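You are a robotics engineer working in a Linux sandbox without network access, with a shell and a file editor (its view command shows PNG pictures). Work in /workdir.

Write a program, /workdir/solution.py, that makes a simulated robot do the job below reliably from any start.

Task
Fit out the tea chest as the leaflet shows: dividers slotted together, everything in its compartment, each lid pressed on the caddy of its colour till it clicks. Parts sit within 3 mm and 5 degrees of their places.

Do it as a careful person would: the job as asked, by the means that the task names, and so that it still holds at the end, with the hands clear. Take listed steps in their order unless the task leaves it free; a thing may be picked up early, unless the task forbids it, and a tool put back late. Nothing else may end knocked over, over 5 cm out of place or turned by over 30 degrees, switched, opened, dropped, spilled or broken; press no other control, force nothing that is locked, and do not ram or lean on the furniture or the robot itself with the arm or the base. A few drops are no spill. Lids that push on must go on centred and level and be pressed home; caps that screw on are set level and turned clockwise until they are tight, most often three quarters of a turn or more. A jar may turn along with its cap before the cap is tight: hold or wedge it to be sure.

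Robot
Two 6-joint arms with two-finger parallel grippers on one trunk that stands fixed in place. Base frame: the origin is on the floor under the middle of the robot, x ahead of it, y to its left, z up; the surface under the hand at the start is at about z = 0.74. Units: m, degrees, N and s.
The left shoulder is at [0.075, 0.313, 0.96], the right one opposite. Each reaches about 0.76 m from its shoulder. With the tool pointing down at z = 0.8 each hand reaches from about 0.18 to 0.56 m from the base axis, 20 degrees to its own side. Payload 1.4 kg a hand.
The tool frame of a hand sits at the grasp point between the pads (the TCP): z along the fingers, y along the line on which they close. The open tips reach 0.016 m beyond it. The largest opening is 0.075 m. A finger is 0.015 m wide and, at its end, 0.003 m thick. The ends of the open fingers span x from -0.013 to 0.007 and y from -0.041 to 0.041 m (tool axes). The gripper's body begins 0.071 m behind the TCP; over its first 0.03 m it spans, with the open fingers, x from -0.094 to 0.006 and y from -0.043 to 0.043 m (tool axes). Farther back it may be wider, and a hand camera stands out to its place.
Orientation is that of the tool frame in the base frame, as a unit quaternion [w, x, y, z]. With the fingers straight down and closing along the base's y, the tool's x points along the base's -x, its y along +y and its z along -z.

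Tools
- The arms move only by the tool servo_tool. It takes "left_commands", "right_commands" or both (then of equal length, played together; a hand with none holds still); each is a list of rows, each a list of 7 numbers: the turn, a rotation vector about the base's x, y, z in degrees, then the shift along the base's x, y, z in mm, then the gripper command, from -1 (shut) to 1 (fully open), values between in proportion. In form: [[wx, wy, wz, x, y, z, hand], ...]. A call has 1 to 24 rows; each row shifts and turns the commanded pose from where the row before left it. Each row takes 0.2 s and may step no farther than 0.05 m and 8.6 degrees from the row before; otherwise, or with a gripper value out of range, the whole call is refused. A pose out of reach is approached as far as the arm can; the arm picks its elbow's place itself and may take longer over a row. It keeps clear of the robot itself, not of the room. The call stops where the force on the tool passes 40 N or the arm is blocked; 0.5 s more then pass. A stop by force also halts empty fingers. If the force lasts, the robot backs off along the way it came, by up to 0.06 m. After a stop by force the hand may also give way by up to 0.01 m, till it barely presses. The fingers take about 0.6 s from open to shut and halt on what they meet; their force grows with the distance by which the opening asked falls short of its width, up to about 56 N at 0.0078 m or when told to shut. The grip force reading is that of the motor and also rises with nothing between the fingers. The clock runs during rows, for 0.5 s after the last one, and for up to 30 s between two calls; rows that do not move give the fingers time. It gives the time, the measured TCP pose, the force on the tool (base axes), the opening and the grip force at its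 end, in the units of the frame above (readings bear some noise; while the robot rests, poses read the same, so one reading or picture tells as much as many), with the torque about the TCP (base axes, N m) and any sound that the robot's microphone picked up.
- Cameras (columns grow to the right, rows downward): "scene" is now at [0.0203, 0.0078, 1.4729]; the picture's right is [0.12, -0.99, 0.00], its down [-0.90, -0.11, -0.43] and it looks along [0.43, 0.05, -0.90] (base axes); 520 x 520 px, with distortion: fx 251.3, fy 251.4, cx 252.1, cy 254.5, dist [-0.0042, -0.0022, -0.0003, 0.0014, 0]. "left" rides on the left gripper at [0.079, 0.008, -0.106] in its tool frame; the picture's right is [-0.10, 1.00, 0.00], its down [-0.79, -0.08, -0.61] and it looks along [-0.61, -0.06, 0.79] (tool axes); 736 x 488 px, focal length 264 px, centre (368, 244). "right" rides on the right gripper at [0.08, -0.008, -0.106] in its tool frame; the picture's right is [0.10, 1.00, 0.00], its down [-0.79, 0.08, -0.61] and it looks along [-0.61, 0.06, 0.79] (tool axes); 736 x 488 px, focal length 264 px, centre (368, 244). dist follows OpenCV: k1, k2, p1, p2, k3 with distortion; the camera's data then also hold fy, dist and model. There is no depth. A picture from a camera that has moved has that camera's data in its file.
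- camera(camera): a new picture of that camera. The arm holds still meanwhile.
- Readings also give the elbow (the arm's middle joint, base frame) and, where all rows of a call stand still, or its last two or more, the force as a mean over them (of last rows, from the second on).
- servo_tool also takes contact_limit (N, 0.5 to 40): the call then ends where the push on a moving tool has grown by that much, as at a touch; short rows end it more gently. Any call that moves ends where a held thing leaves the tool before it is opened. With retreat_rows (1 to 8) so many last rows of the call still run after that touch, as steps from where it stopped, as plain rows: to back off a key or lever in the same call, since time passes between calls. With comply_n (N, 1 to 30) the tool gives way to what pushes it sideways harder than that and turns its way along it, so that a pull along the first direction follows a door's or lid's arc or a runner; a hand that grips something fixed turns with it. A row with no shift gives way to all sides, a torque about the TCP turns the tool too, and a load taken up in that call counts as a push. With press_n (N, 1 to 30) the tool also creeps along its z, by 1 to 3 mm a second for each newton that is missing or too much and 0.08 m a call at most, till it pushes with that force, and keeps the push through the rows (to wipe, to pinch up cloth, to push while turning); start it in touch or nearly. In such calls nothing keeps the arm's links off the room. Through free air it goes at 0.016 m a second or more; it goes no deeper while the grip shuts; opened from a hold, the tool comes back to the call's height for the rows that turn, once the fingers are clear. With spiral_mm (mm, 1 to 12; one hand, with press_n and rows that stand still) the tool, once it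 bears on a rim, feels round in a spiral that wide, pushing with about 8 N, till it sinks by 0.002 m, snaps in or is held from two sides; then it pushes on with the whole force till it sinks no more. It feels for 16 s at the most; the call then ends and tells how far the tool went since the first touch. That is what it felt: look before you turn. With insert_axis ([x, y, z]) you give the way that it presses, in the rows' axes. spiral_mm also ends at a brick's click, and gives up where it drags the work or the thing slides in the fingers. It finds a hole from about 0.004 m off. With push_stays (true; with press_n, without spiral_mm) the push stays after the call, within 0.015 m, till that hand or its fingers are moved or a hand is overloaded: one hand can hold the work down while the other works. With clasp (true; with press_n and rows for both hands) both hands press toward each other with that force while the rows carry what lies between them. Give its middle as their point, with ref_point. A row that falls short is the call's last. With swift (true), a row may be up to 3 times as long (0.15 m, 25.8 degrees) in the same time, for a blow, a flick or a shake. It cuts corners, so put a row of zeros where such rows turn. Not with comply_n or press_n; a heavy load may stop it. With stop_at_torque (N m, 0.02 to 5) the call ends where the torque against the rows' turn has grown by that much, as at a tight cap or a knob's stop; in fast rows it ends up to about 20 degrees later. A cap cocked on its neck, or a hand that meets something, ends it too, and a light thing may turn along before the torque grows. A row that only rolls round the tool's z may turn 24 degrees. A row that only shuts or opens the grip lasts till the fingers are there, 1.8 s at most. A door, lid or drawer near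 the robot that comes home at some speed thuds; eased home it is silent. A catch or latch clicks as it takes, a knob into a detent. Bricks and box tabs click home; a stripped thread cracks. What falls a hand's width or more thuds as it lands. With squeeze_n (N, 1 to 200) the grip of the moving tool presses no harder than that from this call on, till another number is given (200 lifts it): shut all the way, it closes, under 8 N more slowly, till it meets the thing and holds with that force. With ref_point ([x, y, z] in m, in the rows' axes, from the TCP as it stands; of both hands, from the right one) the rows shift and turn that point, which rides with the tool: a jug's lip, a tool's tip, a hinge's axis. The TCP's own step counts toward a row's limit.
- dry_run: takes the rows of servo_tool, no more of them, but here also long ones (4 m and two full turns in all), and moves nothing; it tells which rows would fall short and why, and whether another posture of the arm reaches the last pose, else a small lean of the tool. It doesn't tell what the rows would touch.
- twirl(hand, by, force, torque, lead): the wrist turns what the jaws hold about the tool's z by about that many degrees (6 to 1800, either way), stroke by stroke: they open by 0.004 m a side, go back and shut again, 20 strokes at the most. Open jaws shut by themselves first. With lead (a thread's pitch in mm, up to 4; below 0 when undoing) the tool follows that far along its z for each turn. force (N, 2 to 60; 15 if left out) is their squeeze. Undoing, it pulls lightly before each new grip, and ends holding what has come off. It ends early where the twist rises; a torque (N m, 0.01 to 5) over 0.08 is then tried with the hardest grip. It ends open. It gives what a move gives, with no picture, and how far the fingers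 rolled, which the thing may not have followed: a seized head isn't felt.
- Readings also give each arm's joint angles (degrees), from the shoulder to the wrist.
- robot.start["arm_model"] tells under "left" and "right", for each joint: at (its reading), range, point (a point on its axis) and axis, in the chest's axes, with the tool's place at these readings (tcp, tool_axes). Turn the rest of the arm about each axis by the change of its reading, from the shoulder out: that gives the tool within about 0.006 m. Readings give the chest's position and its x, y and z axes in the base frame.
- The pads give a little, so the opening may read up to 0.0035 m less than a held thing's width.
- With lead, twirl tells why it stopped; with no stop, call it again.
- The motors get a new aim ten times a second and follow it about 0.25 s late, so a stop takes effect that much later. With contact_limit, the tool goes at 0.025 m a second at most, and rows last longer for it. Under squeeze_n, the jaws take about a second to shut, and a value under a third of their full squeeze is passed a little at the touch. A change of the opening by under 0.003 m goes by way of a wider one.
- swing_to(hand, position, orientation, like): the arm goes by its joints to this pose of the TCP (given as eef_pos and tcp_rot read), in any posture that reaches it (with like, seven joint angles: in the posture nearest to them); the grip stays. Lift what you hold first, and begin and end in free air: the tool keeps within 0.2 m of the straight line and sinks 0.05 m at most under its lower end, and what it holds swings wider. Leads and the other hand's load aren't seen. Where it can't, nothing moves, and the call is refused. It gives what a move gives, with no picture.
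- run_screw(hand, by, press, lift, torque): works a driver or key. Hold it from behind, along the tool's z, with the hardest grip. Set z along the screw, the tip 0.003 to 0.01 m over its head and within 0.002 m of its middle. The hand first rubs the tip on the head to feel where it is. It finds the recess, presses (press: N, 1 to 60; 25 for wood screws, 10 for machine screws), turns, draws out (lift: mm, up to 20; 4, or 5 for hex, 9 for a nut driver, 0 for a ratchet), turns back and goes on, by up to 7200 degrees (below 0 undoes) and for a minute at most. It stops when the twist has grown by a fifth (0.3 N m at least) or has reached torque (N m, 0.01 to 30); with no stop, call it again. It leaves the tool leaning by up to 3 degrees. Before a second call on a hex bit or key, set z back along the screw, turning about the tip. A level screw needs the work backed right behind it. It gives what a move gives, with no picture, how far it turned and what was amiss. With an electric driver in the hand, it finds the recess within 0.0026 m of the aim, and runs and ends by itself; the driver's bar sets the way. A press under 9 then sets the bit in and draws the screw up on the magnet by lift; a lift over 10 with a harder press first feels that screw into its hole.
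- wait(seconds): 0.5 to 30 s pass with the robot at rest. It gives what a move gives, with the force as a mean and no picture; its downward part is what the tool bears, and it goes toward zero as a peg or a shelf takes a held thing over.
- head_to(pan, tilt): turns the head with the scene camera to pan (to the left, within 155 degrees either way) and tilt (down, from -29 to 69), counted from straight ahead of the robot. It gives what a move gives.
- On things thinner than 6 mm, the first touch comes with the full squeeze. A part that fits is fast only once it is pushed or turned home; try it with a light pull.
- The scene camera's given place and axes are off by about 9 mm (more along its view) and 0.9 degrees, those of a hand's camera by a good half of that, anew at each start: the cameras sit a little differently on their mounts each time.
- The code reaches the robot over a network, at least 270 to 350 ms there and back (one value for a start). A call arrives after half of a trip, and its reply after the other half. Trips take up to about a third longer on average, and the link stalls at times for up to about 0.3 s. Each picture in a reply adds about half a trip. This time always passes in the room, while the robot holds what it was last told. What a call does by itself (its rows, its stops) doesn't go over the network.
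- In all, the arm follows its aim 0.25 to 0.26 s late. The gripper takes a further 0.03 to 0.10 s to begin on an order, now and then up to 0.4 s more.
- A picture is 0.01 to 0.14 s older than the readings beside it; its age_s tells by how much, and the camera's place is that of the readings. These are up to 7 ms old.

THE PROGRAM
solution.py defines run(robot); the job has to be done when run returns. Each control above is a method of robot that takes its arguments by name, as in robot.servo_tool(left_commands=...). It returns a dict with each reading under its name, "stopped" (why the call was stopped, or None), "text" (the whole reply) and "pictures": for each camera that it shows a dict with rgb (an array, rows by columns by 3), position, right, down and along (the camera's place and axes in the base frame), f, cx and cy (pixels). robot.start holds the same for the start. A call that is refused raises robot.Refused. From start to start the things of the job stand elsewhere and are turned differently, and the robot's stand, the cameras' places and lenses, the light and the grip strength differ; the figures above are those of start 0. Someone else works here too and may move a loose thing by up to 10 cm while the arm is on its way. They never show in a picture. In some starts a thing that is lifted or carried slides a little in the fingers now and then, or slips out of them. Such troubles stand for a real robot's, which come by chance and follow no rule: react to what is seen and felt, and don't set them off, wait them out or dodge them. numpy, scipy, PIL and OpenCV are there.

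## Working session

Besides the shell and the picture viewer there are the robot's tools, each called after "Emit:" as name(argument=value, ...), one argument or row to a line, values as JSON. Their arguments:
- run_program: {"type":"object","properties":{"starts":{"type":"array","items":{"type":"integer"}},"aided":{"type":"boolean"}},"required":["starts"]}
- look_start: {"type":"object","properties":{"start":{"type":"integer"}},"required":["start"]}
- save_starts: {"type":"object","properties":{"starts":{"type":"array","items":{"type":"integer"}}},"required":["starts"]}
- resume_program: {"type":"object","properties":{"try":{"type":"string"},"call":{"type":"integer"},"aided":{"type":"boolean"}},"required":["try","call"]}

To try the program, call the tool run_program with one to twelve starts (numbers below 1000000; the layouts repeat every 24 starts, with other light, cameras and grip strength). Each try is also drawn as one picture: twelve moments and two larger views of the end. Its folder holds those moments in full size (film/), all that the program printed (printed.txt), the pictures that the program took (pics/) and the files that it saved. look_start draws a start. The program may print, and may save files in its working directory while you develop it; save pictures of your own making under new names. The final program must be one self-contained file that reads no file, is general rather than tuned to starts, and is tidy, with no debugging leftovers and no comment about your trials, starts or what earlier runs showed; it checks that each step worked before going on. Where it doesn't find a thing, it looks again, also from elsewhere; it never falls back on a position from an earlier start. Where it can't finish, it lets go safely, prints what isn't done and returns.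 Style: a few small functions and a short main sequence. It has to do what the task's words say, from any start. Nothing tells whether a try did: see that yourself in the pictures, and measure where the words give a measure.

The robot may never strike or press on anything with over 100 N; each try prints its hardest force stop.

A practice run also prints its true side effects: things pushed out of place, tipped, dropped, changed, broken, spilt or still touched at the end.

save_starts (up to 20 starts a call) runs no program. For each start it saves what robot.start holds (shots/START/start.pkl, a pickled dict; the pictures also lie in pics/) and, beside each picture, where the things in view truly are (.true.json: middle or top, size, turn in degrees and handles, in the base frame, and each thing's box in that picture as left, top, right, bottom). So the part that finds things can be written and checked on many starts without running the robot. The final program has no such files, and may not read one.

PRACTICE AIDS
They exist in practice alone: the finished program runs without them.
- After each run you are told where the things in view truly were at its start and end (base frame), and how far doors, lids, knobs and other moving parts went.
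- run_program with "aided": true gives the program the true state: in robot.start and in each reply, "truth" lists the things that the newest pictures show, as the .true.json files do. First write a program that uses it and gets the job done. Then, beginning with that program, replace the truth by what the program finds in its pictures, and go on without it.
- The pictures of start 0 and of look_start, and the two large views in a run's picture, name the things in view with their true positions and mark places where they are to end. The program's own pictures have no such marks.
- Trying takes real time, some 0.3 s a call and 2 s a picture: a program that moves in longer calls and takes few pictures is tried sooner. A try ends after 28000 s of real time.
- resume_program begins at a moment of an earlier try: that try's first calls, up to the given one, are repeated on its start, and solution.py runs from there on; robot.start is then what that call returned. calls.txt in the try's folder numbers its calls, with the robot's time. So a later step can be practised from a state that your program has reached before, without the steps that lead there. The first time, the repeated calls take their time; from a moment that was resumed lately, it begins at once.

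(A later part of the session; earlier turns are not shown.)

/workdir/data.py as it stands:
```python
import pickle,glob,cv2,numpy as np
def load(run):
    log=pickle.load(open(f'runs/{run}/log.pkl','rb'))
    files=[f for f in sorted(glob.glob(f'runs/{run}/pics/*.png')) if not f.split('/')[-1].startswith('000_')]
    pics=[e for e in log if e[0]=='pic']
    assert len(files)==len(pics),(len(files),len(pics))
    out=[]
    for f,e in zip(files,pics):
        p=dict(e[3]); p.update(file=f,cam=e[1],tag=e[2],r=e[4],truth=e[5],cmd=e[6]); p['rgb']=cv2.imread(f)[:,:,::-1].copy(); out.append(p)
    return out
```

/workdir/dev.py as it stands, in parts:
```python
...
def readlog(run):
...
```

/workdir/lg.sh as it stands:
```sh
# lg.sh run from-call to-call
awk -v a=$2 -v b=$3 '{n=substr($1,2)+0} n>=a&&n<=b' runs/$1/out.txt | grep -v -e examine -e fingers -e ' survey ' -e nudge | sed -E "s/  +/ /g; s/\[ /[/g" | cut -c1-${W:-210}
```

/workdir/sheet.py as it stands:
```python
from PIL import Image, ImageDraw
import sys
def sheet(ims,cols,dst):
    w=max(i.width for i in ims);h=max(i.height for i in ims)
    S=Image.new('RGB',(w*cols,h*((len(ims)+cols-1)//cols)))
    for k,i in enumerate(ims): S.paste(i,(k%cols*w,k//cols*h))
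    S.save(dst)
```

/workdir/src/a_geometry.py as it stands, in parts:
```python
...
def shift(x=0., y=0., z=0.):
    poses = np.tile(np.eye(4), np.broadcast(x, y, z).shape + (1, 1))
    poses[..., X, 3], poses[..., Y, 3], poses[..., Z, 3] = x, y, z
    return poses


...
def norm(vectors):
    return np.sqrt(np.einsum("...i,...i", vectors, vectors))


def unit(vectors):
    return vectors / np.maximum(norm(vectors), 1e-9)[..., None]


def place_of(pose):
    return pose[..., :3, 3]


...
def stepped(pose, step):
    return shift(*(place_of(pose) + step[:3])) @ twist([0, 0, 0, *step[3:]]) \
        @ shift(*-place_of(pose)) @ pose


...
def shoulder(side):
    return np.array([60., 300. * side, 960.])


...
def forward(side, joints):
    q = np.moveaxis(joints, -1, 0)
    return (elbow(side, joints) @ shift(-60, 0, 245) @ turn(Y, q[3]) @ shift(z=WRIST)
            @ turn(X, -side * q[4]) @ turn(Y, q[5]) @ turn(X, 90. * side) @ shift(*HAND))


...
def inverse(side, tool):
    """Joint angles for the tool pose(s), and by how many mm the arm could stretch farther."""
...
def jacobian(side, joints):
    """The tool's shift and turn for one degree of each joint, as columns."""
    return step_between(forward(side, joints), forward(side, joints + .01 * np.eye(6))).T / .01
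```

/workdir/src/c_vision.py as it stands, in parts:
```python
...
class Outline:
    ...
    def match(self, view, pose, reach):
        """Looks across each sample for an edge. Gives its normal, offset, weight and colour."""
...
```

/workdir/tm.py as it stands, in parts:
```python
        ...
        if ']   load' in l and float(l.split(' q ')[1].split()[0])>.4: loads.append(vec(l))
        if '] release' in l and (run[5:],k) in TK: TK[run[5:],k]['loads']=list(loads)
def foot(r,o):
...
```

```bash
cd /workdir && W=200 sh lg.sh 014_start30 610 686
```

```text
[610 p172 t1160] move right 3 miss [-0.89 -0.95 -0.57 -0.17 -0.23 -0.27] F [0.7 0.3 0. ]
[611 p173 t1160] sight amber jar [-0.64 1. -0.12 0.04 0.01 0.19] q 0.76 0.63 shown 1.00 [0.37 0.33 0.45 0.21 0.21 3.74]
[612 p173 t1163] move right 3 miss [-0.54 -0.85 -0.76 -0.42 0.39 0.16] F [0.2 0.1 -0.2]
[613 p173 t1164] gripped amber jar 40.60 [0.15 -0.59 -2.06 -0.08 0.16 0.33]
[613 p173 t1164] destination True [536.65 -225.9 747.43 0.19 0.04 43.95] tilt 9.87 margin 31.26
[614 p173 t1168] move right 15 miss [0.94 -0.91 -2.17 0.02 -0.12 -0.16] F [-4.2 -1. -1.4]
[615 p174 t1168] chest right [-1.68 1.82 -0.49 0.39 -0.05 0.2 ] q 0.90 shown 0.58 [0.33 0.33 0.38 0.13 0.16 0.11]
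[615 p174 t1168] load amber jar [-0.51 0.17 -0.18 -0.11 0.3 0.02] q 0.81 0.71 shown 0.99 [0.35 0.32 0.4 0.2 0.19 0.6 ]
[615 p174 t1168] TRUTH held amber jar [-25.61 -113.68 92.01 -0.1 0.43 43.2 ] [('long divider', [0.564, -0.118, 0.767], 90.0, 0), ('honey jar', [0.538, -0.232, 0.861], 61.0, 0), ('honey jar', [0.721, 0
[616 p174 t1171] move right 4 miss [-2.45 2.95 -2.22 0.02 0.47 0.28] F [9.9 0.6 -0.4]
[617 p175 t1171] chest right [0.38 0.85 -0.09 0.36 -0.23 0.06] q 0.91 shown 0.52 [0.33 0.33 0.36 0.12 0.15 0.1 ]
[617 p175 t1171] load amber jar [-0.01 0.09 0.02 -0.23 -0.06 0.04] q 0.81 0.82 shown 0.99 [0.35 0.32 0.41 0.2 0.19 0.6 ]
[617 p175 t1171] TRUTH held amber jar [-31.32 -110.33 50.01 0.52 0.5 43.72] [('long divider', [0.564, -0.118, 0.767], 90.0, 0), ('honey jar', [0.532, -0.229, 0.819], 62.0, 1), ('honey jar', [0.721, 0.
[622 p175 t1178] lean right 5 miss [0.41 0.06 2.74 0.11 -0.19 -0.28] F [-1. 0.2 0.3] [0.02, 0.03, 0.0]
[623 p175 t1180] move right 3 miss [1.38 1.29 1.45 0.14 -0.3 -0.13] F [0.3 -0.7 -0.1]
[624 p176 t1180] chest right [-0.01 -0.72 -0.25 0.18 -0.2 -0.05] q 0.92 shown 0.51 [0.33 0.32 0.34 0.11 0.14 0.1 ]
[624 p176 t1180] load amber jar [-0. 0.15 -0.01 -0.25 -0.14 0.04] q 0.74 0.83 shown 0.77 [0.36 0.32 0.44 0.24 0.26 0.6 ]
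[624 p176 t1180] TRUTH held amber jar [-26.4 -109.99 13.47 0.3 -0.52 43.54] [('long divider', [0.564, -0.118, 0.767], 90.0, 0), ('honey jar', [0.537, -0.229, 0.783], 62.0, 1), ('honey jar', [0.721, 0.
[629 p176 t1186] release [-0.44 0.18 1.56 0.12 -0.03 -0.07]
[631 p176 t1190] move right 5 miss [2.76 -0.07 5.75 0.03 -0.99 0.12] F [13.2 3.4 0.4]
[632 p177 t1190] chest right [0.17 -0. -0.54 0.35 -0.15 0.03] q 0.90 shown 0.56 [0.33 0.33 0.35 0.12 0.15 0.1 ]
[632 p177 t1190] standing amber jar [-28.32 -111.38 7.99 -0.02 0.02 43.72] q 0.76 0.83 shown 0.76
[632 p177 t1190] TRUTH stowed amber jar [-28.32 -111.38 7.99 -0.02 0.02 43.72] [('long divider', [0.564, -0.118, 0.767], 90.0, 0), ('honey jar', [0.535, -0.23, 0.777], 62.0, 0), ('honey jar', [0.721, 
[632 p177 t1190] DONE amber jar at y = -112 mm 2 0.70
[632 p177 t1190] PLAN white jar at y = -56 mm left 12.23
[633 p177 t1197] move right 16 miss [-0.23 0.38 0.65 -0.06 0.21 -0.24] F [0.3 -0.3 0.2]
[634 p177 t1202] move left 19 miss [-0.78 -0.85 0.81 -0.26 -0.29 -0.39] F [-1.9 0.1 -0.3]
[635 p178 t1202] sight white jar [-2.97 -3.1 -2.33 -0.44 1.82 1.07] q 0.67 0.98 shown 0.95 [0.38 0.33 0.37 0.49 0.27 1.78]
[635 p178 t1202] take white jar left 12.42 tilt 44.68 60.00 at [704.16 292.24 741.77 0.25 15.32 -1.9 ]
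[636 p178 t1204] move left 2 miss [1.24 1.09 1.36 -0.05 0.15 0.1 ] F [1.3 0.2 0. ]
[637 p179 t1204] sight white jar [-0.84 0.41 -0.1 1.09 2.78 0.47] q 0.55 1.00 shown 0.90 [0.4 0.33 0.37 0.94 0.34 3.06]
[638 p179 t1207] move left 4 miss [-0.36 -0.66 -0.75 0.16 0.05 0.02] F [6.2 -0.1 -0.5]
[639 p179 t1209] gripped white jar 40.20 [-0.16 -0.45 -0.15 0.37 0.04 0.1 ]
[639 p179 t1209] destination False [387.73 -113.7 740. 0. 0. -50. ] tilt 59.95 margin 46.41
[641 p179 t1216] move left 28 miss [-6.43 4.81 -9.52 1.05 1.22 -0.04] F [0.7 -0.4 -0.4]
[642 p179 t1218] lean left 3 miss [4.47 -1.12 3.5 -0.31 -0.31 0.32] F [-0.4 -0.1 0.3] [-0.02, 0.07, 0.01]
[644 p179 t1222] move left 8 miss [7.48 -3.25 6.56 -0.97 -0.89 0.4 ] F [0.3 -1.3 -1.5]
[644 p179 t1222] PLAN white jar at y = -56 mm right 4.43
[646 p179 t1231] move left 24 miss [-0.79 0.27 2.15 -0.11 -0.7 -0.28] F [1.1 -0.5 -0.1]
[647 p179 t1236] move right 15 miss [-1.09 -2.17 -0.64 0.1 0.28 0.34] F [-0.2 -0.1 0.9]
[648 p180 t1236] sight white jar [-2.67 2.18 -0.41 0.38 0.07 2.09] q 0.73 1.00 shown 1.00 [0.33 0.41 0.42 0.22 0.22 2.91]
[648 p180 t1236] take white jar right 4.44 tilt 30.13 30.00 at [389.86 -112.93 739.59 0.32 0.23 -47.91]
[649 p180 t1238] move right 3 miss [1.31 0.56 -0.43 -0.02 0.1 -0.28] F [1.3 1.1 2.3]
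[650 p181 t1238] sight white jar [-0.55 0.3 0.68 0.12 -0.22 2.35] q 0.70 1.00 shown 1.00 [0.4 0.33 0.37 0.22 0.22 3.51]
[651 p181 t1241] move right 3 miss [-0.05 0.42 -0.64 -0.19 -0.2 0.07] F [0. -0.3 0.6]
[652 p181 t1242] gripped white jar 40.50 [-0.16 -0.27 -1.5 0.08 -0.39 0.25]
[652 p181 t1242] destination True [535.33 -168.09 747.04 0.27 -0.28 47.26] tilt 30.72 margin 63.65
[653 p181 t1246] move right 11 miss [-3.01 -0.46 -4.31 -0.13 0.78 -0.1 ] F [-2.7 0.4 -0.7]
[654 p182 t1246] chest right [1.7 0.54 -2.71 0.92 0.3 0.05] q 0.86 shown 0.46 [0.33 0.34 0.37 0.12 0.17 0.11]
[654 p182 t1246] load white jar [-0.24 0.13 0.11 -0.2 -0.41 0.11] q 0.72 0.93 shown 1.00 [0.35 0.34 0.4 0.35 0.21 0.54]
[654 p182 t1246] TRUTH held white jar [-34.02 -55.53 91.28 -0.15 0.18 46.44] [('long divider', [0.564, -0.118, 0.767], 90.0, 0), ('creamer jar', [0.532, -0.173, 0.857], 179.0, 1), ('creamer jar', [0.7
[655 p182 t1248] move right 4 miss [-0.77 -0.12 1.07 0.14 0.1 0.05] F [-0.1 -0.4 0. ]
[656 p183 t1248] chest right [-0.58 -2.04 -1.05 0.33 0.31 -0.26] q 0.91 shown 0.49 [0.33 0.32 0.34 0.11 0.15 0.11]
[656 p183 t1248] load white jar [0.04 0.04 -0.09 -0.3 -0.02 0.17] q 0.70 0.77 shown 1.00 [0.35 0.33 0.4 0.35 0.21 0.54]
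[656 p183 t1248] TRUTH held white jar [-28.45 -54.83 51.26 0.98 -0.29 46.99] [('long divider', [0.564, -0.118, 0.767], 90.0, 0), ('creamer jar', [0.536, -0.173, 0.82], 180.0, 1), ('creamer jar', [0.76
[659 p183 t1253] lean right 5 miss [0.7 1.34 0.7 -0.11 -0.19 0.03] F [-0.1 0.7 0.2] [-0.01, 0.04, 0.08]
[660 p183 t1255] move right 3 miss [0.52 0.83 0.58 -0.05 -0.05 0.07] F [2. 0.6 0.6]
[661 p184 t1255] chest right [-0.61 1.45 -0.56 0.21 0.31 0.1 ] q 0.90 shown 0.48 [0.33 0.32 0.35 0.11 0.14 0.1 ]
[661 p184 t1255] load white jar [-0.67 0.12 0.7 -0.38 -0.67 0.21] q 0.71 0.75 shown 0.68 [0.47 0.33 0.55 0.4 0.3 0.55]
[661 p184 t1255] TRUTH held white jar [-26.05 -55.83 11.63 0.42 -0.75 46.52] [('long divider', [0.564, -0.118, 0.767], 90.0, 0), ('creamer jar', [0.538, -0.175, 0.781], 179.0, 1), ('creamer jar', [0.7
[663 p184 t1258] release [-0.54 0.48 1.71 0.22 0.09 -0.12]
[665 p184 t1262] move right 5 miss [3.96 0.42 2.54 0.19 -0.71 0.02] F [0.4 0.3 -1.2]
[666 p185 t1262] chest right [0.06 0.11 -0.43 0.33 0.3 0.15] q 0.90 shown 0.48 [0.33 0.32 0.34 0.11 0.14 0.11]
[666 p185 t1262] standing white jar [-29.23 -58.44 8.05 0.01 -0.03 46.47] q 0.68 0.81 shown 0.69
[666 p185 t1262] TRUTH stowed white jar [-29.23 -58.44 8.05 0.01 -0.03 46.47] [('long divider', [0.564, -0.118, 0.767], 90.0, 0), ('creamer jar', [0.535, -0.177, 0.777], 179.0, 0), ('creamer jar', [0.
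[666 p185 t1262] PLAN white jar at y = -56 mm right 6.00
[667 p185 t1265] move right 3 miss [-0.67 -0.26 2.75 0.26 -0.13 -0.05] F [-2.6 -1. -0.9]
[668 p186 t1265] chest right [-0.51 0.34 -1.22 0.28 0.35 0.01] q 0.90 shown 0.46 [0.33 0.32 0.34 0.11 0.15 0.11]
[668 p186 t1265] standing white jar [-29.1 -58.47 7.95 0. -0.03 46.74] q 0.70 0.82 shown 0.68
[668 p186 t1265] TRUTH stowed white jar [-29.1 -58.47 7.95 0. -0.03 46.74] [('long divider', [0.564, -0.118, 0.767], 90.0, 0), ('creamer jar', [0.535, -0.177, 0.777], 179.0, 0), ('creamer jar', [0.767
[668 p186 t1265] take white jar right 6.04 tilt 25.00 25.00 at [534.45 -170.19 746.63 0.41 0.19 47.4 ]
[669 p186 t1267] move right 2 miss [-0.55 -0.97 -3.25 -0.39 0.19 0.35] F [2. 1.1 0.1]
[670 p187 t1267] chest right [0.03 0.3 -1. 0.28 0.44 -0.02] q 0.91 shown 0.46 [0.33 0.32 0.35 0.11 0.14 0.1 ]
[670 p187 t1267] standing white jar [-29.19 -58.73 8.18 0.01 -0.04 48.24] q 0.68 0.82 shown 0.66
[670 p187 t1267] TRUTH stowed white jar [-29.19 -58.73 8.18 0.01 -0.04 48.24] [('long divider', [0.564, -0.118, 0.767], 90.0, 0), ('creamer jar', [0.535, -0.177, 0.777], 179.0, 0), ('creamer jar', [0.
[674 p187 t1273] move right 3 miss [-0.31 1.55 0.93 0.26 -0.05 -0.08] F [0. 0.4 0.9]
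[676 p187 t1276] gripped white jar 40.40 [-0.5 0.65 -0.41 -0.14 0.03 -0.18]
[676 p187 t1276] destination True [534.38 -170.14 747.12 0.46 0.26 48.88] tilt 24.83 margin 53.02
[677 p187 t1278] move right 1 miss [-1.85 -1.33 -3.04 -0.41 0.76 -0.17] F [-1.2 -1.2 -0.8]
[678 p188 t1278] chest right [0.14 0.29 -0.18 0.3 -0.18 -0.08] q 0.93 shown 0.45 [0.33 0.32 0.34 0.11 0.14 0.1 ]
[678 p188 t1278] load white jar [-0.6 0.3 0.7 0.28 -1.54 -0.12] q 0.75 0.62 shown 0.66 [0.5 0.33 0.59 0.39 0.34 0.57]
[678 p188 t1278] TRUTH held white jar [-29.26 -56.45 7.93 0.55 -0.23 48.11] [('long divider', [0.564, -0.118, 0.767], 90.0, 0), ('creamer jar', [0.534, -0.176, 0.777], 179.0, 1), ('creamer jar', [0.76
[680 p188 t1281] release [0.23 0.69 1.23 0.12 -0.15 -0.07]
[682 p188 t1284] move right 5 miss [2.7 1.52 3.08 -0.13 -0.6 0.11] F [0.9 0. -1.5]
[683 p189 t1284] chest right [0.25 0.27 -1.03 0.63 -0.22 0.04] q 0.85 shown 0.46 [0.33 0.32 0.35 0.11 0.15 0.11]
[683 p189 t1284] standing white jar [-28.89 -57. 8.18 0.01 -0.02 48.51] q 0.75 0.82 shown 0.72
[683 p189 t1284] TRUTH stowed white jar [-28.89 -57. 8.18 0.01 -0.02 48.51] [('long divider', [0.564, -0.118, 0.767], 90.0, 0), ('creamer jar', [0.535, -0.176, 0.777], 179.0, 0), ('creamer jar', [0.76
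[683 p189 t1284] DONE white jar at y = -56 mm 3 1.35
[683 p189 t1284] PLAN white jar at y = 56 mm left 12.77
[684 p189 t1290] move right 17 miss [-0.53 0.38 2.27 0.02 -0.03 0. ] F [1.4 0.1 1.1]
[685 p189 t1296] move left 22 miss [0.48 -2.89 0.56 -0.04 0.3 -0.49] F [-0.4 -0.6 0.1]
[686 p190 t1296] sight white jar [0.69 -1.67 -0.32 -0.79 -0.62 3.35] q 0.64 0.99 shown 0.68 [0.61 0.34 0.37 0.34 0.27 2.19]
[686 p190 t1296] take white jar left 12.74 tilt 61.22 60.00 at [766.83 182.96 738.02 0.66 -1.24 -15.27]
```

```bash
cd /workdir && sed -i "s/if '\] release' in l and (run\[5:\],k) in TK/if '  standing' in l and (run[5:],k) in TK/" tm.py && python3 tm.py 014
```

```text
caddy None True 43 resid [ 0.33 -0.26] [1.03 1.06]
    undo 1 rot only: 0.64 0.98  all: 1.07 0.99
    undo 2 rot only: 1.04 0.99  all: 0.93 0.98
    undo 3 rot only: 0.86 1.08  all: 0.99 1.42
    y undo -0.27 1.06
    y undo -0.32 1.07
    arm l 5 -0.64 0.62
    arm r 38 -0.21 1.1
    corr y with risen y 0.22 opened y 0.01
closed caddy None True 40 resid [-0.57  0.01] [1.89 1.58]
    undo 1 rot only: -0.92 1.60  all: -1.27 1.84
    undo 2 rot only: -1.13 1.66  all: -1.03 1.68
    undo 3 rot only: -0.44 1.42  all: 0.16 1.78
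    y undo 0.13 1.67
    y undo -0.06 1.65
    arm r 38 0.12 1.52
    corr y with risen y 0.20 opened y 0.39
closed caddy None False 69 resid [-0.51 -0.17] [2.09 1.28]
    undo 1 rot only: -0.46 1.30  all: -0.09 1.43
    y undo -0.06 1.23
    y undo -0.24 1.49
    arm l 13 -0.79 1.16
    arm r 56 -0.03 1.27
    corr y with risen y 0.06 opened y 0.27
jar amber True 18 resid [ 0.12 -0.11] [0.69 1.05]
    undo 1 rot only: 0.22 0.69  all: 0.03 0.74
    undo 2 rot only: 0.08 0.76  all: -0.04 0.76
    undo 3 rot only: -0.49 0.83  all: 0.03 0.80
    y undo -0.13 1.06
    y undo -0.13 1.11
    arm l 7 -0.69 1.19
    arm r 11 0.25 0.75
    corr y with risen y 0.00 opened y 0.19
jar amber False 5 resid [-0.2  -0.09] [0.97 0.52]
    undo 1 rot only: -0.61 0.94  all: -0.68 1.11
    y undo 0.22 0.44
    y undo -0.45 0.58
    arm l 4 0.03 0.51
    corr y with risen y 0.74 opened y 0.37
jar white True 18 resid [-1.67 -0.2 ] [1.91 1.15]
    undo 1 rot only: -0.82 1.76  all: -0.43 1.62
    undo 2 rot only: -0.29 1.66  all: -0.57 1.74
    undo 3 rot only: -1.17 2.49  all: -0.87 3.21
    y undo -0.23 1.21
    y undo -0.23 1.23
    arm l 8 -0.92 0.75
    arm r 10 0.38 1.08
    corr y with risen y -0.09 opened y 0.31
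jar white False 45 resid [-2.55 -0.01] [1.68 1.14]
    undo 1 rot only: -1.60 1.55  all: -0.65 1.53
    y undo 0.01 1.15
    y undo -0.12 1.2
    arm l 5 0.06 0.85
    arm r 40 -0.02 1.17
    corr y with risen y -0.06 opened y 0.12
carton None True 9 resid [-0.5  -0.02] [0.81 0.85]
    undo 1 rot only: -0.46 0.85  all: -0.26 0.65
    undo 2 rot only: -0.24 0.67  all: -0.23 0.64
    undo 3 rot only: -0.16 0.66  all: 0.05 0.94
    y undo -0.13 0.79
    y undo 0.1 0.84
    arm r 7 0.18 0.82
    corr y with risen y 0.50 opened y 0.42
```

```bash
cd /workdir && cat dev.py | head -70; python3 - <<'E'
from dev import *
L=readlog('014_start30')
print(L[655][0],L[655][1]); print(L[655][2]['text']); print(L[656][2].keys(), L[656][2]['text'], L[656][2]['pictures'])
E
```

```text
import re,glob,pickle,sys,time,json,os
def LOG(*a): print(*["%.2f"%x if isinstance(x,float) else x for x in a]) if VERB[0] else 0
VERB=[1]
def SHOW(*a): pass
def TRUTH(*a): pass
def MODE(s): return s
exec(''.join(open(f).read() for f in sorted(glob.glob('/workdir/src/[a-y]_*.py'))))
from data import load
from sheet import sheet, Image
np.set_printoptions(precision=2,suppress=True,linewidth=170)
NOM={'left':twist([79,8,-106,-28.46,-31.35,91.75]),'right':twist([80,-8,-106,-30.63,-27.68,81.06])}
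def campose(p):
    T=shift(*np.array(p['position'])*1000); T[:3,:3]=Rotation.from_matrix(np.c_[p['right'],p['down'],p['along']]).as_matrix(); return T
def whiteof(rgb):
    a=rgb[::4,::4].reshape(-1,3).astype(float); l=a.sum(1); return np.median(a[l>np.percentile(l,80)],0)
def draw(view,fits,box=None,sc=1,text=''):
    im=np.clip(255*np.clip(view.rgb/view.white*.8,0,1)**.75,0,255).astype('u1'); im[view.covered>0]=im[view.covered>0]*.8+[0,0,50]
    if box is None: box=(0,0,im.shape[1],im.shape[0])
    if isinstance(box,int):
        c=np.median(fits[0].debug[0]+view.centre,0).astype(int); c=np.clip(c,box,[im.shape[1]-box,im.shape[0]-box]); box=(c[0]-box,c[1]-box,c[0]+box,c[1]+box)
    im=cv2.resize(im[box[1]:box[3],box[0]:box[2]],None,fx=sc,fy=sc,interpolation=cv2.INTER_CUBIC)
    for f in fits:
        if not hasattr(f,'debug'): continue
        px,n,fo,w,sh,miss=f.debug; px=px+view.centre
        for u,ww,s,m in zip(px,w,sh,miss):
            if s: cv2.circle(im,tuple(np.round(((u+.5-box[:2])*sc-.5)*8).astype(int).tolist()),8 if sc>1 else 5,(0,255,0) if ww>0 and abs(m)<.8 else (255,0,255),-1,cv2.LINE_AA,3)
    cv2.putText(im,text,(3,12),0,.4,(0,255,255))
    return Image.fromarray(im)
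def readlog(run):
    out=[]; f=open(f'/workdir/runs/{run}/log.pkl','rb')
    try:
        while True: out.append(pickle.load(f))
    except Exception: pass
    files=[x for x in sorted(glob.glob(f'/workdir/runs/{run}/pics/*.png'),key=lambda x:int(x.split('/')[-1].split('_')[0])) if not x.split('/')[-1].startswith('000_')]
    k=0
    for e in out:
        if e[0]=='camera' and k<len(files): e[2]['file']=files[k]; k+=1
    return out
class End(BaseException): pass
class Replay:
    """gives the recorded replies in order"""
    class Refused(Exception): pass
    def __init__(s,run,stop=None): s.log=readlog(run); s.start=s.log[0][2]; s.i=0; s.stop=stop or len(s.log)-1; s.truth={}
    def __getattr__(s,name):
        def call(**kw):
            if s.i>=s.stop: raise End()
            if name!=s.log[s.i+1][0]:
                if name=='camera':
                    while s.log[s.i+1][0]!='camera': s.i+=1
                else: return s.last
            s.i+=1; n,k,r=s.log[s.i]
            if n=='camera':
                c=k['camera']; r=dict(r); r['pictures']={c:dict(r['pictures'][c],rgb=cv2.imread(r['file'])[:,:,::-1].copy())}
            else: s.last=r
            return r
        return call
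def truths(run):
    T={}
    for n,k,r in readlog(run):
        for t in r.get('truth') or []: T[t['name'],tuple(np.round(t['centre'],2))]=t
    return list(T.values())
def thing_of(t):
    n=t['name']; w=n.split()
    th=Thing('lid',w[0]) if 'lid' in n else Thing('caddy',w[0]) if 'caddy' in n else Thing('jar','amber' if 'honey' in n else 'white') if 'jar' in n else Thing('carton','pink') if 'carton' in n else Thing(n,'wood') if 'divider' in n else None
    if th: th.pose=shift(*np.multiply(t['centre'],1000))@turn(Z,t['yaw'])@shift(z=-th.size[2]/2); th.tilt=t['tilt']
    return th
def surveyed(run):
    Arm.move=lambda s,p:s.rebase()
    r=Replay(run); arms=[Arm(r,'left',1),Arm(r,'right',-1)]
    for a in arms: a.park()
servo_tool {'right_commands': [[0.05991623285829974, -0.0516786364588363, 0.03893287361396943, 0.6725985231262257, -0.2477833247572221, -12.249064199786062, -1.0], [0.05998347528560727, -0.051991126525137404, 0.03893794590607517, 1.2680366356904642, -0.11425497628823678, -9.679074415792911, -1.0], [0.05999704163791464, -0.05206614239682814, 0.03894315057189169, 1.2672245628828023, -0.11453190620900955, -9.679491185392408, -1.0], [0.06000906872403923, -0.05213547775751413, 0.03894838549213981, 1.266458266598761, -0.11479480514461216, -9.679815322988588, -1.0], [1.6715359728774272e-15, -1.4492295581940638e-15, 3.443490412219715e-15, 0.0, 0.0, 0.0, -1.0]]}
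clock: 1248.8
left_eef_pos: [0.2119, 0.392, 1.0238]
left_tcp_rot: [0.101, 0.002, 0.994, 0.043]
left_force: [0.1, 0.5, -0.8]
left_wrist_torque: [-0.01, -0.07, 0.01]
left_grip_width: 0.0601
left_grasp_force: 0.1
left_joint angles: [-25.6, -22.5, 0.0, 111.8, 78.2, 89.4, -25.8]
left_elbow: [-0.0129, 0.2635, 1.2068]
right_eef_pos: [0.5372, -0.1737, 0.8486]
right_tcp_rot: [0.241, -0.4, 0.88, 0.087]
right_force: [-0.1, -0.4, 0.0]
right_wrist_torque: [0.0, 0.04, -0.04]
right_grip_width: 0.0405
right_grasp_force: 59.3
right_joint angles: [12.5, 38.4, 0.0, 85.2, 30.6, 74.8, -33.0]
right_elbow: [0.2401, -0.2596, 1.166]
right joints allow a turn about the tool's z of: [150.0, -80.0]
chest position: [0.0, 0.0001, 0.96]
chest axes: [[1.0, 0.0, 0.0], [0.0, 1.0, 0.0], [0.0, 0.0, 1.0]]
head pan, tilt: [-7.8, 58.5]
dict_keys(['stopped', 'text', 'taken', 'truth', 'pictures', 'file']) taken {'right': {'position': array([ 0.46, -0.27,  0.9 ]), 'right': array([-0.8 ,  0.6 , -0.08]), 'down': array([0.17, 0.36, 0.92]), 'along': array([ 0.58,  0.72, -0.39]), 'f': 263.5, 'cx': 368.0, 'cy': 244.0, 'age_s': 0.021}}
```

```bash
cd /workdir && cat > tn.py <<'E'
from dev import *
vec=lambda l:np.array(re.findall(r'\[([-\d\. ]+)\]',l.split(']',1)[1])[0].split(),float)
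def tool(r,h):
    w,x,y,z=r[h+'_tcp_rot']; P=shift(*np.multiply(r[h+'_eef_pos'],1000)); P[:3,:3]=Rotation.from_quat([x,y,z,w]).as_matrix(); return P
D=[]
for run in sorted(glob.glob('runs/014*')):
    L=readlog(run[5:]); Q={h:[] for h in('left','right')}; F={h:[] for h in Q}; C={h:[] for h in Q}
    for n,k,r in L:
        for h,s in(('left',1),('right',-1)):
            if h+'_eef_pos' in r: Q[h].append(inverse(s,tool(r,h))[0]); F[h].append(np.r_[r[h+'_force'],r[h+'_wrist_torque']])
            else: Q[h].append(Q[h][-1]); F[h].append(F[h][-1])
    Q={h:np.array(q) for h,q in Q.items()}
    S={}
    for h in Q:
        for w in(.02,.05,.1,.2,.4):
            s=np.zeros(6); o=[s]
            for d in np.diff(Q[h],axis=0): s=np.clip(s+d/w,-1,1); o.append(s)
            S[h,w]=np.array(o)
    prev=None
    for l in open(run+'/out.txt'):
        m=re.match(r'\[(\d+) p.*\]   chest (\w+)',l)
        if 'scene chest' in l: prev=None
        if not m: continue
        k,h=int(m[1]),m[2]; q=float(l.split(' q ')[1].split()[0]); v=vec(l)
        if prev and prev[1]==h and q>.7 and prev[2]>.7 and k!=prev[0] and abs(Q[h][k]-Q[h][prev[0]]).max()<15 and norm(v[:3])<8:
            side=1 if h=='left' else -1; j=prev[0]
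            between=[e for e in L[j:k] if e[0]=='servo_tool']
            D.append(dict(run=run,k=k,h=h,v=v,J=jacobian(side,Q[h][k]),ds={w:S[h,w][k]-S[h,w][j] for w in(.02,.05,.1,.2,.4)},dF=F[h][k]-F[h][j],dq=Q[h][k]-Q[h][j],p=place_of(forward(side,Q[h][k])),side=side,n=len(between),age=L[k][2]['pictures'][h]['age_s']))
        prev=(k,h,q)
pickle.dump(D,open('/tmp/tn.pkl','wb'))
E
timeout 550 python3 tn.py; cat > tn2.py <<'E'
from dev import *
D=pickle.load(open('/tmp/tn.pkl','rb')); print(len(D))
def rt(d,v):
    r=unit((d['p']-shoulder(d['side']))*[1,1,0]); return np.array([v@r,v@np.cross([0,0,1],r),v[2]])
def at_tool(d):
    c=np.array([540,-50,740.]); return d['v'][:3]+np.cross(np.radians(d['v'][3:]),(d['p']-c)*[0,0,1])
Yv=np.array([rt(d,at_tool(d)) for d in D]); print('sd radial,tang,z',Yv.std(0), np.median(abs(Yv),0)*1.48)
for w in(.02,.05,.1,.2,.4):
    A=np.array([[rt(d,d['J'][:3,j])*d['ds'][w][j] for j in range(6)] for d in D]).transpose(0,2,1).reshape(-1,6)
    b=np.linalg.lstsq(A,Yv.ravel(),rcond=None)[0]; R=(Yv.ravel()-A@b).reshape(-1,3); print(w,b*1,R.std(0),np.median(abs(R),0)*1.48)
A=np.array([[rt(d,d['J'][:3,j])*(d['J'][:3,j]@d['dF'][:3]*.0573+d['J'][3:,j]@d['dF'][3:]) for j in range(6)] for d in D]).transpose(0,2,1).reshape(-1,6)
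b=np.linalg.lstsq(A,Yv.ravel(),rcond=None)[0]; R=(Yv.ravel()-A@b).reshape(-1,3); print('force',b,R.std(0),np.median(abs(R),0)*1.48)
E
python3 tn2.py
```

```text
899
sd radial,tang,z [0.95 1.47 0.83] [0.72 1.45 0.96]
0.02 [ 0.07 -0.    0.    0.01  0.01  0.08] [0.95 1.12 0.84] [0.72 0.96 0.99]
0.05 [ 0.08 -0.    0.    0.01  0.01  0.08] [0.95 1.09 0.84] [0.72 0.91 0.99]
0.1 [ 0.09 -0.    0.    0.01  0.02  0.09] [0.95 1.04 0.84] [0.72 0.86 0.99]
0.2 [ 0.1  -0.    0.    0.01  0.04  0.15] [0.95 1.07 0.84] [0.72 0.92 0.99]
0.4 [ 0.11 -0.    0.    0.01  0.06  0.3 ] [0.95 1.23 0.84] [0.72 1.15 0.98]
force [-0.05 -0.01  0.02 -0.03 -0.04  0.22] [0.95 1.45 0.83] [0.72 1.44 0.98]
```

```bash
cd /workdir && cat >> tn2.py <<'E'
print()
import collections
G=collections.defaultdict(list)
for d,y in zip(D,Yv): G[d['run'][9:],d['h']].append((d,y))
for g,S in G.items():
    if len(S)<12: continue
    y=np.array([s[1] for s in S]); out=[]
    for w in(.05,.1,.2):
        A=np.array([[rt(d,d['J'][:3,0])[1]*d['ds'][w][0]] for d,_ in S]); b=np.linalg.lstsq(A,y[:,1],rcond=None)[0]; out+=[b[0],(y[:,1]-A@b).std()]
    A=np.array([[rt(d,d['J'][:3,0])[1]*d['ds'][.1][0],*d['dq']] for d,_ in S]); b=np.linalg.lstsq(A,y,rcond=None)[0]
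    print(g,len(S),y.std(0),np.round(out,3).tolist(),'with dq',(y-A@b).std(0)*np.sqrt(len(S)/(len(S)-7)))
Z0=np.array([y for d,y in zip(D,Yv) if abs(d['dq']).max()<1]); print('tiny',len(Z0),Z0.std(0) if len(Z0) else 0)
E
python3 tn2.py | tail -22
```

```text
0.05 [ 0.08 -0.    0.    0.01  0.01  0.08] [0.95 1.09 0.84] [0.72 0.91 0.99]
0.1 [ 0.09 -0.    0.    0.01  0.02  0.09] [0.95 1.04 0.84] [0.72 0.86 0.99]
0.2 [ 0.1  -0.    0.    0.01  0.04  0.15] [0.95 1.07 0.84] [0.72 0.92 0.99]
0.4 [ 0.11 -0.    0.    0.01  0.06  0.3 ] [0.95 1.23 0.84] [0.72 1.15 0.98]
force [-0.05 -0.01  0.02 -0.03 -0.04  0.22] [0.95 1.45 0.83] [0.72 1.44 0.98]

('start30', 'right') 72 [0.56 1.3  0.61] [0.059, 1.115, 0.063, 1.088, 0.078, 1.11] with dq [0.52 1.02 0.67]
('start31', 'right') 125 [0.91 1.47 0.81] [0.096, 0.973, 0.104, 0.862, 0.136, 0.889] with dq [0.77 0.86 0.79]
('start31', 'left') 21 [0.93 1.65 0.38] [0.075, 1.283, 0.076, 1.322, 0.098, 1.354] with dq [0.98 1.58 0.38]
('start47', 'left') 20 [0.76 1.52 0.63] [0.081, 1.102, 0.088, 1.058, 0.095, 1.101] with dq [0.68 1.22 1.07]
('start47', 'right') 63 [0.69 1.12 0.62] [0.072, 0.811, 0.08, 0.774, 0.096, 0.832] with dq [0.62 0.72 0.63]
('start50', 'right') 102 [0.72 1.3  0.62] [0.086, 0.749, 0.09, 0.704, 0.102, 0.789] with dq [0.71 0.72 0.61]
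('start50', 'left') 18 [0.89 1.61 0.43] [0.065, 1.315, 0.072, 1.306, 0.102, 1.265] with dq [1.06 1.23 0.51]
('start52', 'left') 18 [0.49 1.28 0.43] [0.048, 1.022, 0.061, 0.952, 0.064, 1.083] with dq [0.45 0.99 0.74]
('start52', 'right') 55 [0.71 1.21 0.66] [0.073, 0.879, 0.074, 0.894, 0.079, 0.911] with dq [0.7  0.92 0.67]
('start56', 'right') 59 [0.71 1.41 0.7 ] [0.092, 0.919, 0.093, 0.868, 0.111, 0.871] with dq [0.69 0.88 0.86]
('start57', 'left') 63 [0.81 1.73 0.9 ] [0.096, 1.203, 0.112, 1.143, 0.13, 1.307] with dq [0.8  1.13 1.08]
('start57', 'right') 44 [0.62 1.45 0.82] [0.08, 0.96, 0.089, 0.914, 0.108, 0.91] with dq [0.62 0.92 0.82]
('start63', 'right') 78 [0.69 1.34 0.75] [0.081, 0.838, 0.087, 0.818, 0.097, 0.897] with dq [0.69 0.85 0.7 ]
('start63', 'left') 21 [0.84 1.4  0.68] [0.103, 0.948, 0.126, 0.807, 0.158, 0.92] with dq [0.71 0.82 0.83]
('start67', 'right') 109 [1.67 1.65 0.98] [0.074, 1.352, 0.083, 1.295, 0.1, 1.249] with dq [1.15 1.29 0.98]
tiny 47 [1.75 1.76 0.7 ]
```

```bash
cd /workdir && cat > tn.py <<'E'
from dev import *
vec=lambda l:np.array(re.findall(r'\[([-\d\. ]+)\]',l.split(']',1)[1])[0].split(),float)
def tool(r,h):
    w,x,y,z=r[h+'_tcp_rot']; P=shift(*np.multiply(r[h+'_eef_pos'],1000)); P[:3,:3]=Rotation.from_quat([x,y,z,w]).as_matrix(); return P
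D=[]
for run in sorted(glob.glob('runs/014*')):
    L=readlog(run[5:]); Q={h:[] for h in('left','right')}; P={h:[] for h in Q}; F={h:[] for h in Q}; last={}
    for n,k,r in L:
        for h,s in(('left',1),('right',-1)):
            rows=k.get(h+'_commands'); path=[]
            if rows:
                p=last[h]
                for row in rows: p=stepped(p,np.r_[row[3:6],row[:3]]); path.append(p)
                path=inverse(s,np.array(path))[0]
            P[h].append(path)
            if h+'_eef_pos' in r: last[h]=tool(r,h); Q[h].append(inverse(s,last[h])[0]); F[h].append(np.r_[r[h+'_force'],r[h+'_wrist_torque']])
            else: Q[h].append(Q[h][-1]); F[h].append(F[h][-1])
    Q={h:np.array(q) for h,q in Q.items()}
    S={}
    for h in Q:
      for mode in('ends','path','pathfr'):
        for w in(.07,.1,.13):
            s=np.zeros(6); o=[s]
            for i in range(1,len(L)):
                a,b=Q[h][i-1],Q[h][i]; pts=[a,b]
                if mode!='ends' and len(P[h][i])>1:
                    p=P[h][i]; pts=[a,*(p+np.outer(np.arange(1,len(p)+1)/len(p),b-p[-1]))]
                    if mode=='pathfr':
                        pts=[a]
                        for c in p: pts.append(np.clip(pts[-1],c-.3,c+.3))
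                        pts.append(b)
                for d in np.diff(pts,axis=0): s=np.clip(s+d/w,-1,1)
                o.append(s)
            S[h,mode,w]=np.array(o)
    prev=None
    for l in open(run+'/out.txt'):
        if '] error ' in l: c=np.array(re.findall(r'\[([-\d\. ]+)\]',l)[-1].split(),float)[:3]
        m=re.match(r'\[(\d+) p.*\]   chest (\w+)',l)
        if 'scene chest' in l: prev=None
        if not m: continue
        k,h=int(m[1]),m[2]; q=float(l.split(' q ')[1].split()[0]); v=vec(l)
        if prev and prev[1]==h and q>.7 and prev[2]>.7 and k!=prev[0] and abs(Q[h][k]-Q[h][prev[0]]).max()<15 and norm(v[:3])<6:
            side=1 if h=='left' else -1; j=prev[0]; p=place_of(forward(side,Q[h][k])); dv=v-np.r_[0,0,prev[3][2],prev[3][3],prev[3][4],0]
            between=[e for e in L[j:k] if e[0]=='servo_tool']
            D.append(dict(run=run,k=k,h=h,v=dv[:3]+np.cross(np.radians(dv[3:]),(p-c)*[1,1,0]+[0,0,30]),J=jacobian(side,Q[h][k]),ds={w[1:]:S[w][k]-S[w][j] for w in S if w[0]==h},s=S[h,'ends',.1][[j,k]],dF=F[h][k]-F[h][j],dq=Q[h][k]-Q[h][j],p=p,side=side,n=len(between),age=L[k][2]['pictures'][h]['age_s'],pressed=prev[4]))
        prev=(k,h,q,v,0)
pickle.dump(D,open('/tmp/tn.pkl','wb'))
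E
timeout 570 python3 tn.py; cat > tn2.py <<'E'
from dev import *
D=pickle.load(open('/tmp/tn.pkl','rb')); print(len(D))
def rt(d,v):
    r=unit((d['p']-shoulder(d['side']))*[1,1,0]); return np.array([v@r,v@np.cross([0,0,1],r),v[2]])
Yv=np.array([rt(d,d['v']) for d in D]); print('sd radial,tang,z',Yv.std(0), np.median(abs(Yv),0)*1.48)
for w in D[0]['ds']:
    A=np.array([[rt(d,d['J'][:3,j])*d['ds'][w][j] for j in range(6)] for d in D]).transpose(0,2,1).reshape(-1,6)
    b=np.linalg.lstsq(A,Yv.ravel(),rcond=None)[0]; R=(Yv.ravel()-A@b).reshape(-1,3); print(w,b*1,R.std(0),np.median(abs(R),0)*1.48)
E
python3 tn2.py
```

```text
897
sd radial,tang,z [0.77 1.36 0.69] [0.38 1.39 0.55]
('ends', 0.07) [0.08 0.02 0.01 0.01 0.01 0.04] [0.77 0.91 0.63] [0.38 0.74 0.42]
('ends', 0.1) [0.09 0.02 0.01 0.01 0.01 0.05] [0.77 0.88 0.63] [0.38 0.71 0.43]
('ends', 0.13) [0.09 0.02 0.01 0.01 0.02 0.05] [0.77 0.87 0.63] [0.38 0.66 0.42]
('path', 0.07) [ 0.07 -0.    0.   -0.02  0.03  0.01] [0.77 1.21 0.68] [0.38 1.12 0.54]
('path', 0.1) [ 0.09  0.    0.01 -0.02  0.03  0.03] [0.77 1.08 0.68] [0.39 0.96 0.52]
('path', 0.13) [ 0.1   0.    0.01 -0.02  0.03  0.04] [0.77 1.   0.68] [0.4  0.83 0.52]
('pathfr', 0.07) [ 0.08  0.    0.01 -0.01 -0.01  0.02] [0.77 0.94 0.68] [0.39 0.76 0.55]
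('pathfr', 0.1) [ 0.09  0.    0.01 -0.01 -0.    0.03] [0.77 0.9  0.68] [0.39 0.72 0.54]
('pathfr', 0.13) [ 0.09  0.    0.01 -0.01  0.    0.02] [0.77 0.88 0.68] [0.39 0.66 0.53]
```

```bash
cd /workdir && cat >> tn2.py <<'E'
T=np.array([y[1]/rt(d,d['J'][:3,0])[1] for d,y in zip(D,Yv)])  # degrees of joint 0
s0=np.array([d['s'][0,0] for d in D]); dq=np.array([d['dq'][0] for d in D]); n=np.array([d['n'] for d in D])
sel=(abs(s0)>.95)&(n==1)
x=dq[sel]*s0[sel]; y=T[sel]*s0[sel]
for lo,hi in zip(e:=[-20,-2,-.6,-.4,-.3,-.2,-.15,-.1,-.05,-.02,.02,.05,.1,.2,.4,2,20],e[1:]):
    k=(x>=lo)&(x<hi)
    if k.sum(): print(lo,hi,k.sum(),'%.3f %.3f'%(np.median(y[k]),y[k].std()),np.sort(y[k]).round(2)[::max(1,k.sum()//14)])
for k in range(1,8):
    m=n==k
    r=T-.09*np.array([d['ds']['ends',.1][0] for d in D])
    print(k,m.sum(),r[m].std().round(3))
E
python3 tn2.py | tail -24
```

```text
('pathfr', 0.1) [ 0.09  0.    0.01 -0.01 -0.    0.03] [0.77 0.9  0.68] [0.39 0.72 0.54]
('pathfr', 0.13) [ 0.09  0.    0.01 -0.01  0.    0.02] [0.77 0.88 0.68] [0.39 0.66 0.53]
-2 -0.6 29 -0.167 0.084 [-0.31 -0.28 -0.25 -0.22 -0.21 -0.2  -0.19 -0.17 -0.15 -0.11 -0.09 -0.09 -0.07 -0.03 -0.  ]
-0.6 -0.4 27 -0.154 0.106 [-0.48 -0.36 -0.28 -0.28 -0.26 -0.24 -0.23 -0.21 -0.19 -0.18 -0.18 -0.17 -0.16 -0.15 -0.15 -0.14 -0.12 -0.12 -0.12 -0.11 -0.11 -0.1  -0.09 -0.02 -0.02 -0.   -0.  ]
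-0.4 -0.3 22 -0.223 0.095 [-0.35 -0.32 -0.28 -0.27 -0.27 -0.27 -0.25 -0.25 -0.24 -0.23 -0.23 -0.22 -0.21 -0.15 -0.13 -0.13 -0.13 -0.12 -0.11 -0.07 -0.06  0.06]
-0.3 -0.2 27 -0.171 0.093 [-0.36 -0.33 -0.3  -0.29 -0.22 -0.22 -0.22 -0.22 -0.22 -0.2  -0.2  -0.19 -0.18 -0.17 -0.16 -0.16 -0.14 -0.14 -0.14 -0.14 -0.13 -0.12 -0.11 -0.07 -0.05 -0.04  0.09]
-0.2 -0.15 7 -0.184 0.064 [-0.27 -0.24 -0.23 -0.18 -0.14 -0.13 -0.08]
-0.15 -0.1 4 -0.081 0.048 [-0.15 -0.11 -0.06 -0.02]
-0.1 -0.05 8 -0.086 0.055 [-0.17 -0.15 -0.13 -0.1  -0.08 -0.06 -0.05  0.01]
-0.05 -0.02 2 -0.071 0.026 [-0.1  -0.05]
-0.02 0.02 11 -0.010 0.048 [-0.08 -0.06 -0.05 -0.02 -0.01 -0.01  0.01  0.03  0.04  0.04  0.08]
0.02 0.05 11 -0.003 0.048 [-0.06 -0.03 -0.03 -0.03 -0.02 -0.   -0.    0.    0.04  0.04  0.13]
0.05 0.1 17 0.010 0.052 [-0.11 -0.06 -0.05 -0.04 -0.03 -0.03 -0.01 -0.    0.01  0.02  0.03  0.03  0.03  0.06  0.07  0.07  0.08]
0.1 0.2 25 0.011 0.090 [-0.2  -0.07 -0.06 -0.06 -0.04 -0.04 -0.03 -0.01 -0.01  0.    0.    0.    0.01  0.01  0.03  0.03  0.03  0.03  0.04  0.04  0.05  0.07  0.12  0.17  0.31]
0.2 0.4 23 0.025 0.074 [-0.16 -0.04 -0.03 -0.03 -0.02 -0.   -0.    0.    0.01  0.01  0.02  0.03  0.04  0.05  0.06  0.06  0.07  0.07  0.08  0.1   0.16  0.18  0.18]
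0.4 2 30 0.030 0.071 [-0.25 -0.1  -0.02 -0.02 -0.01 -0.    0.01  0.03  0.03  0.04  0.05  0.05  0.05  0.06  0.1 ]
2 20 2 -0.020 0.024 [-0.04  0.  ]
1 269 0.081
2 100 0.148
3 33 0.09
4 73 0.087
5 85 0.09
6 75 0.094
7 64 0.088
```

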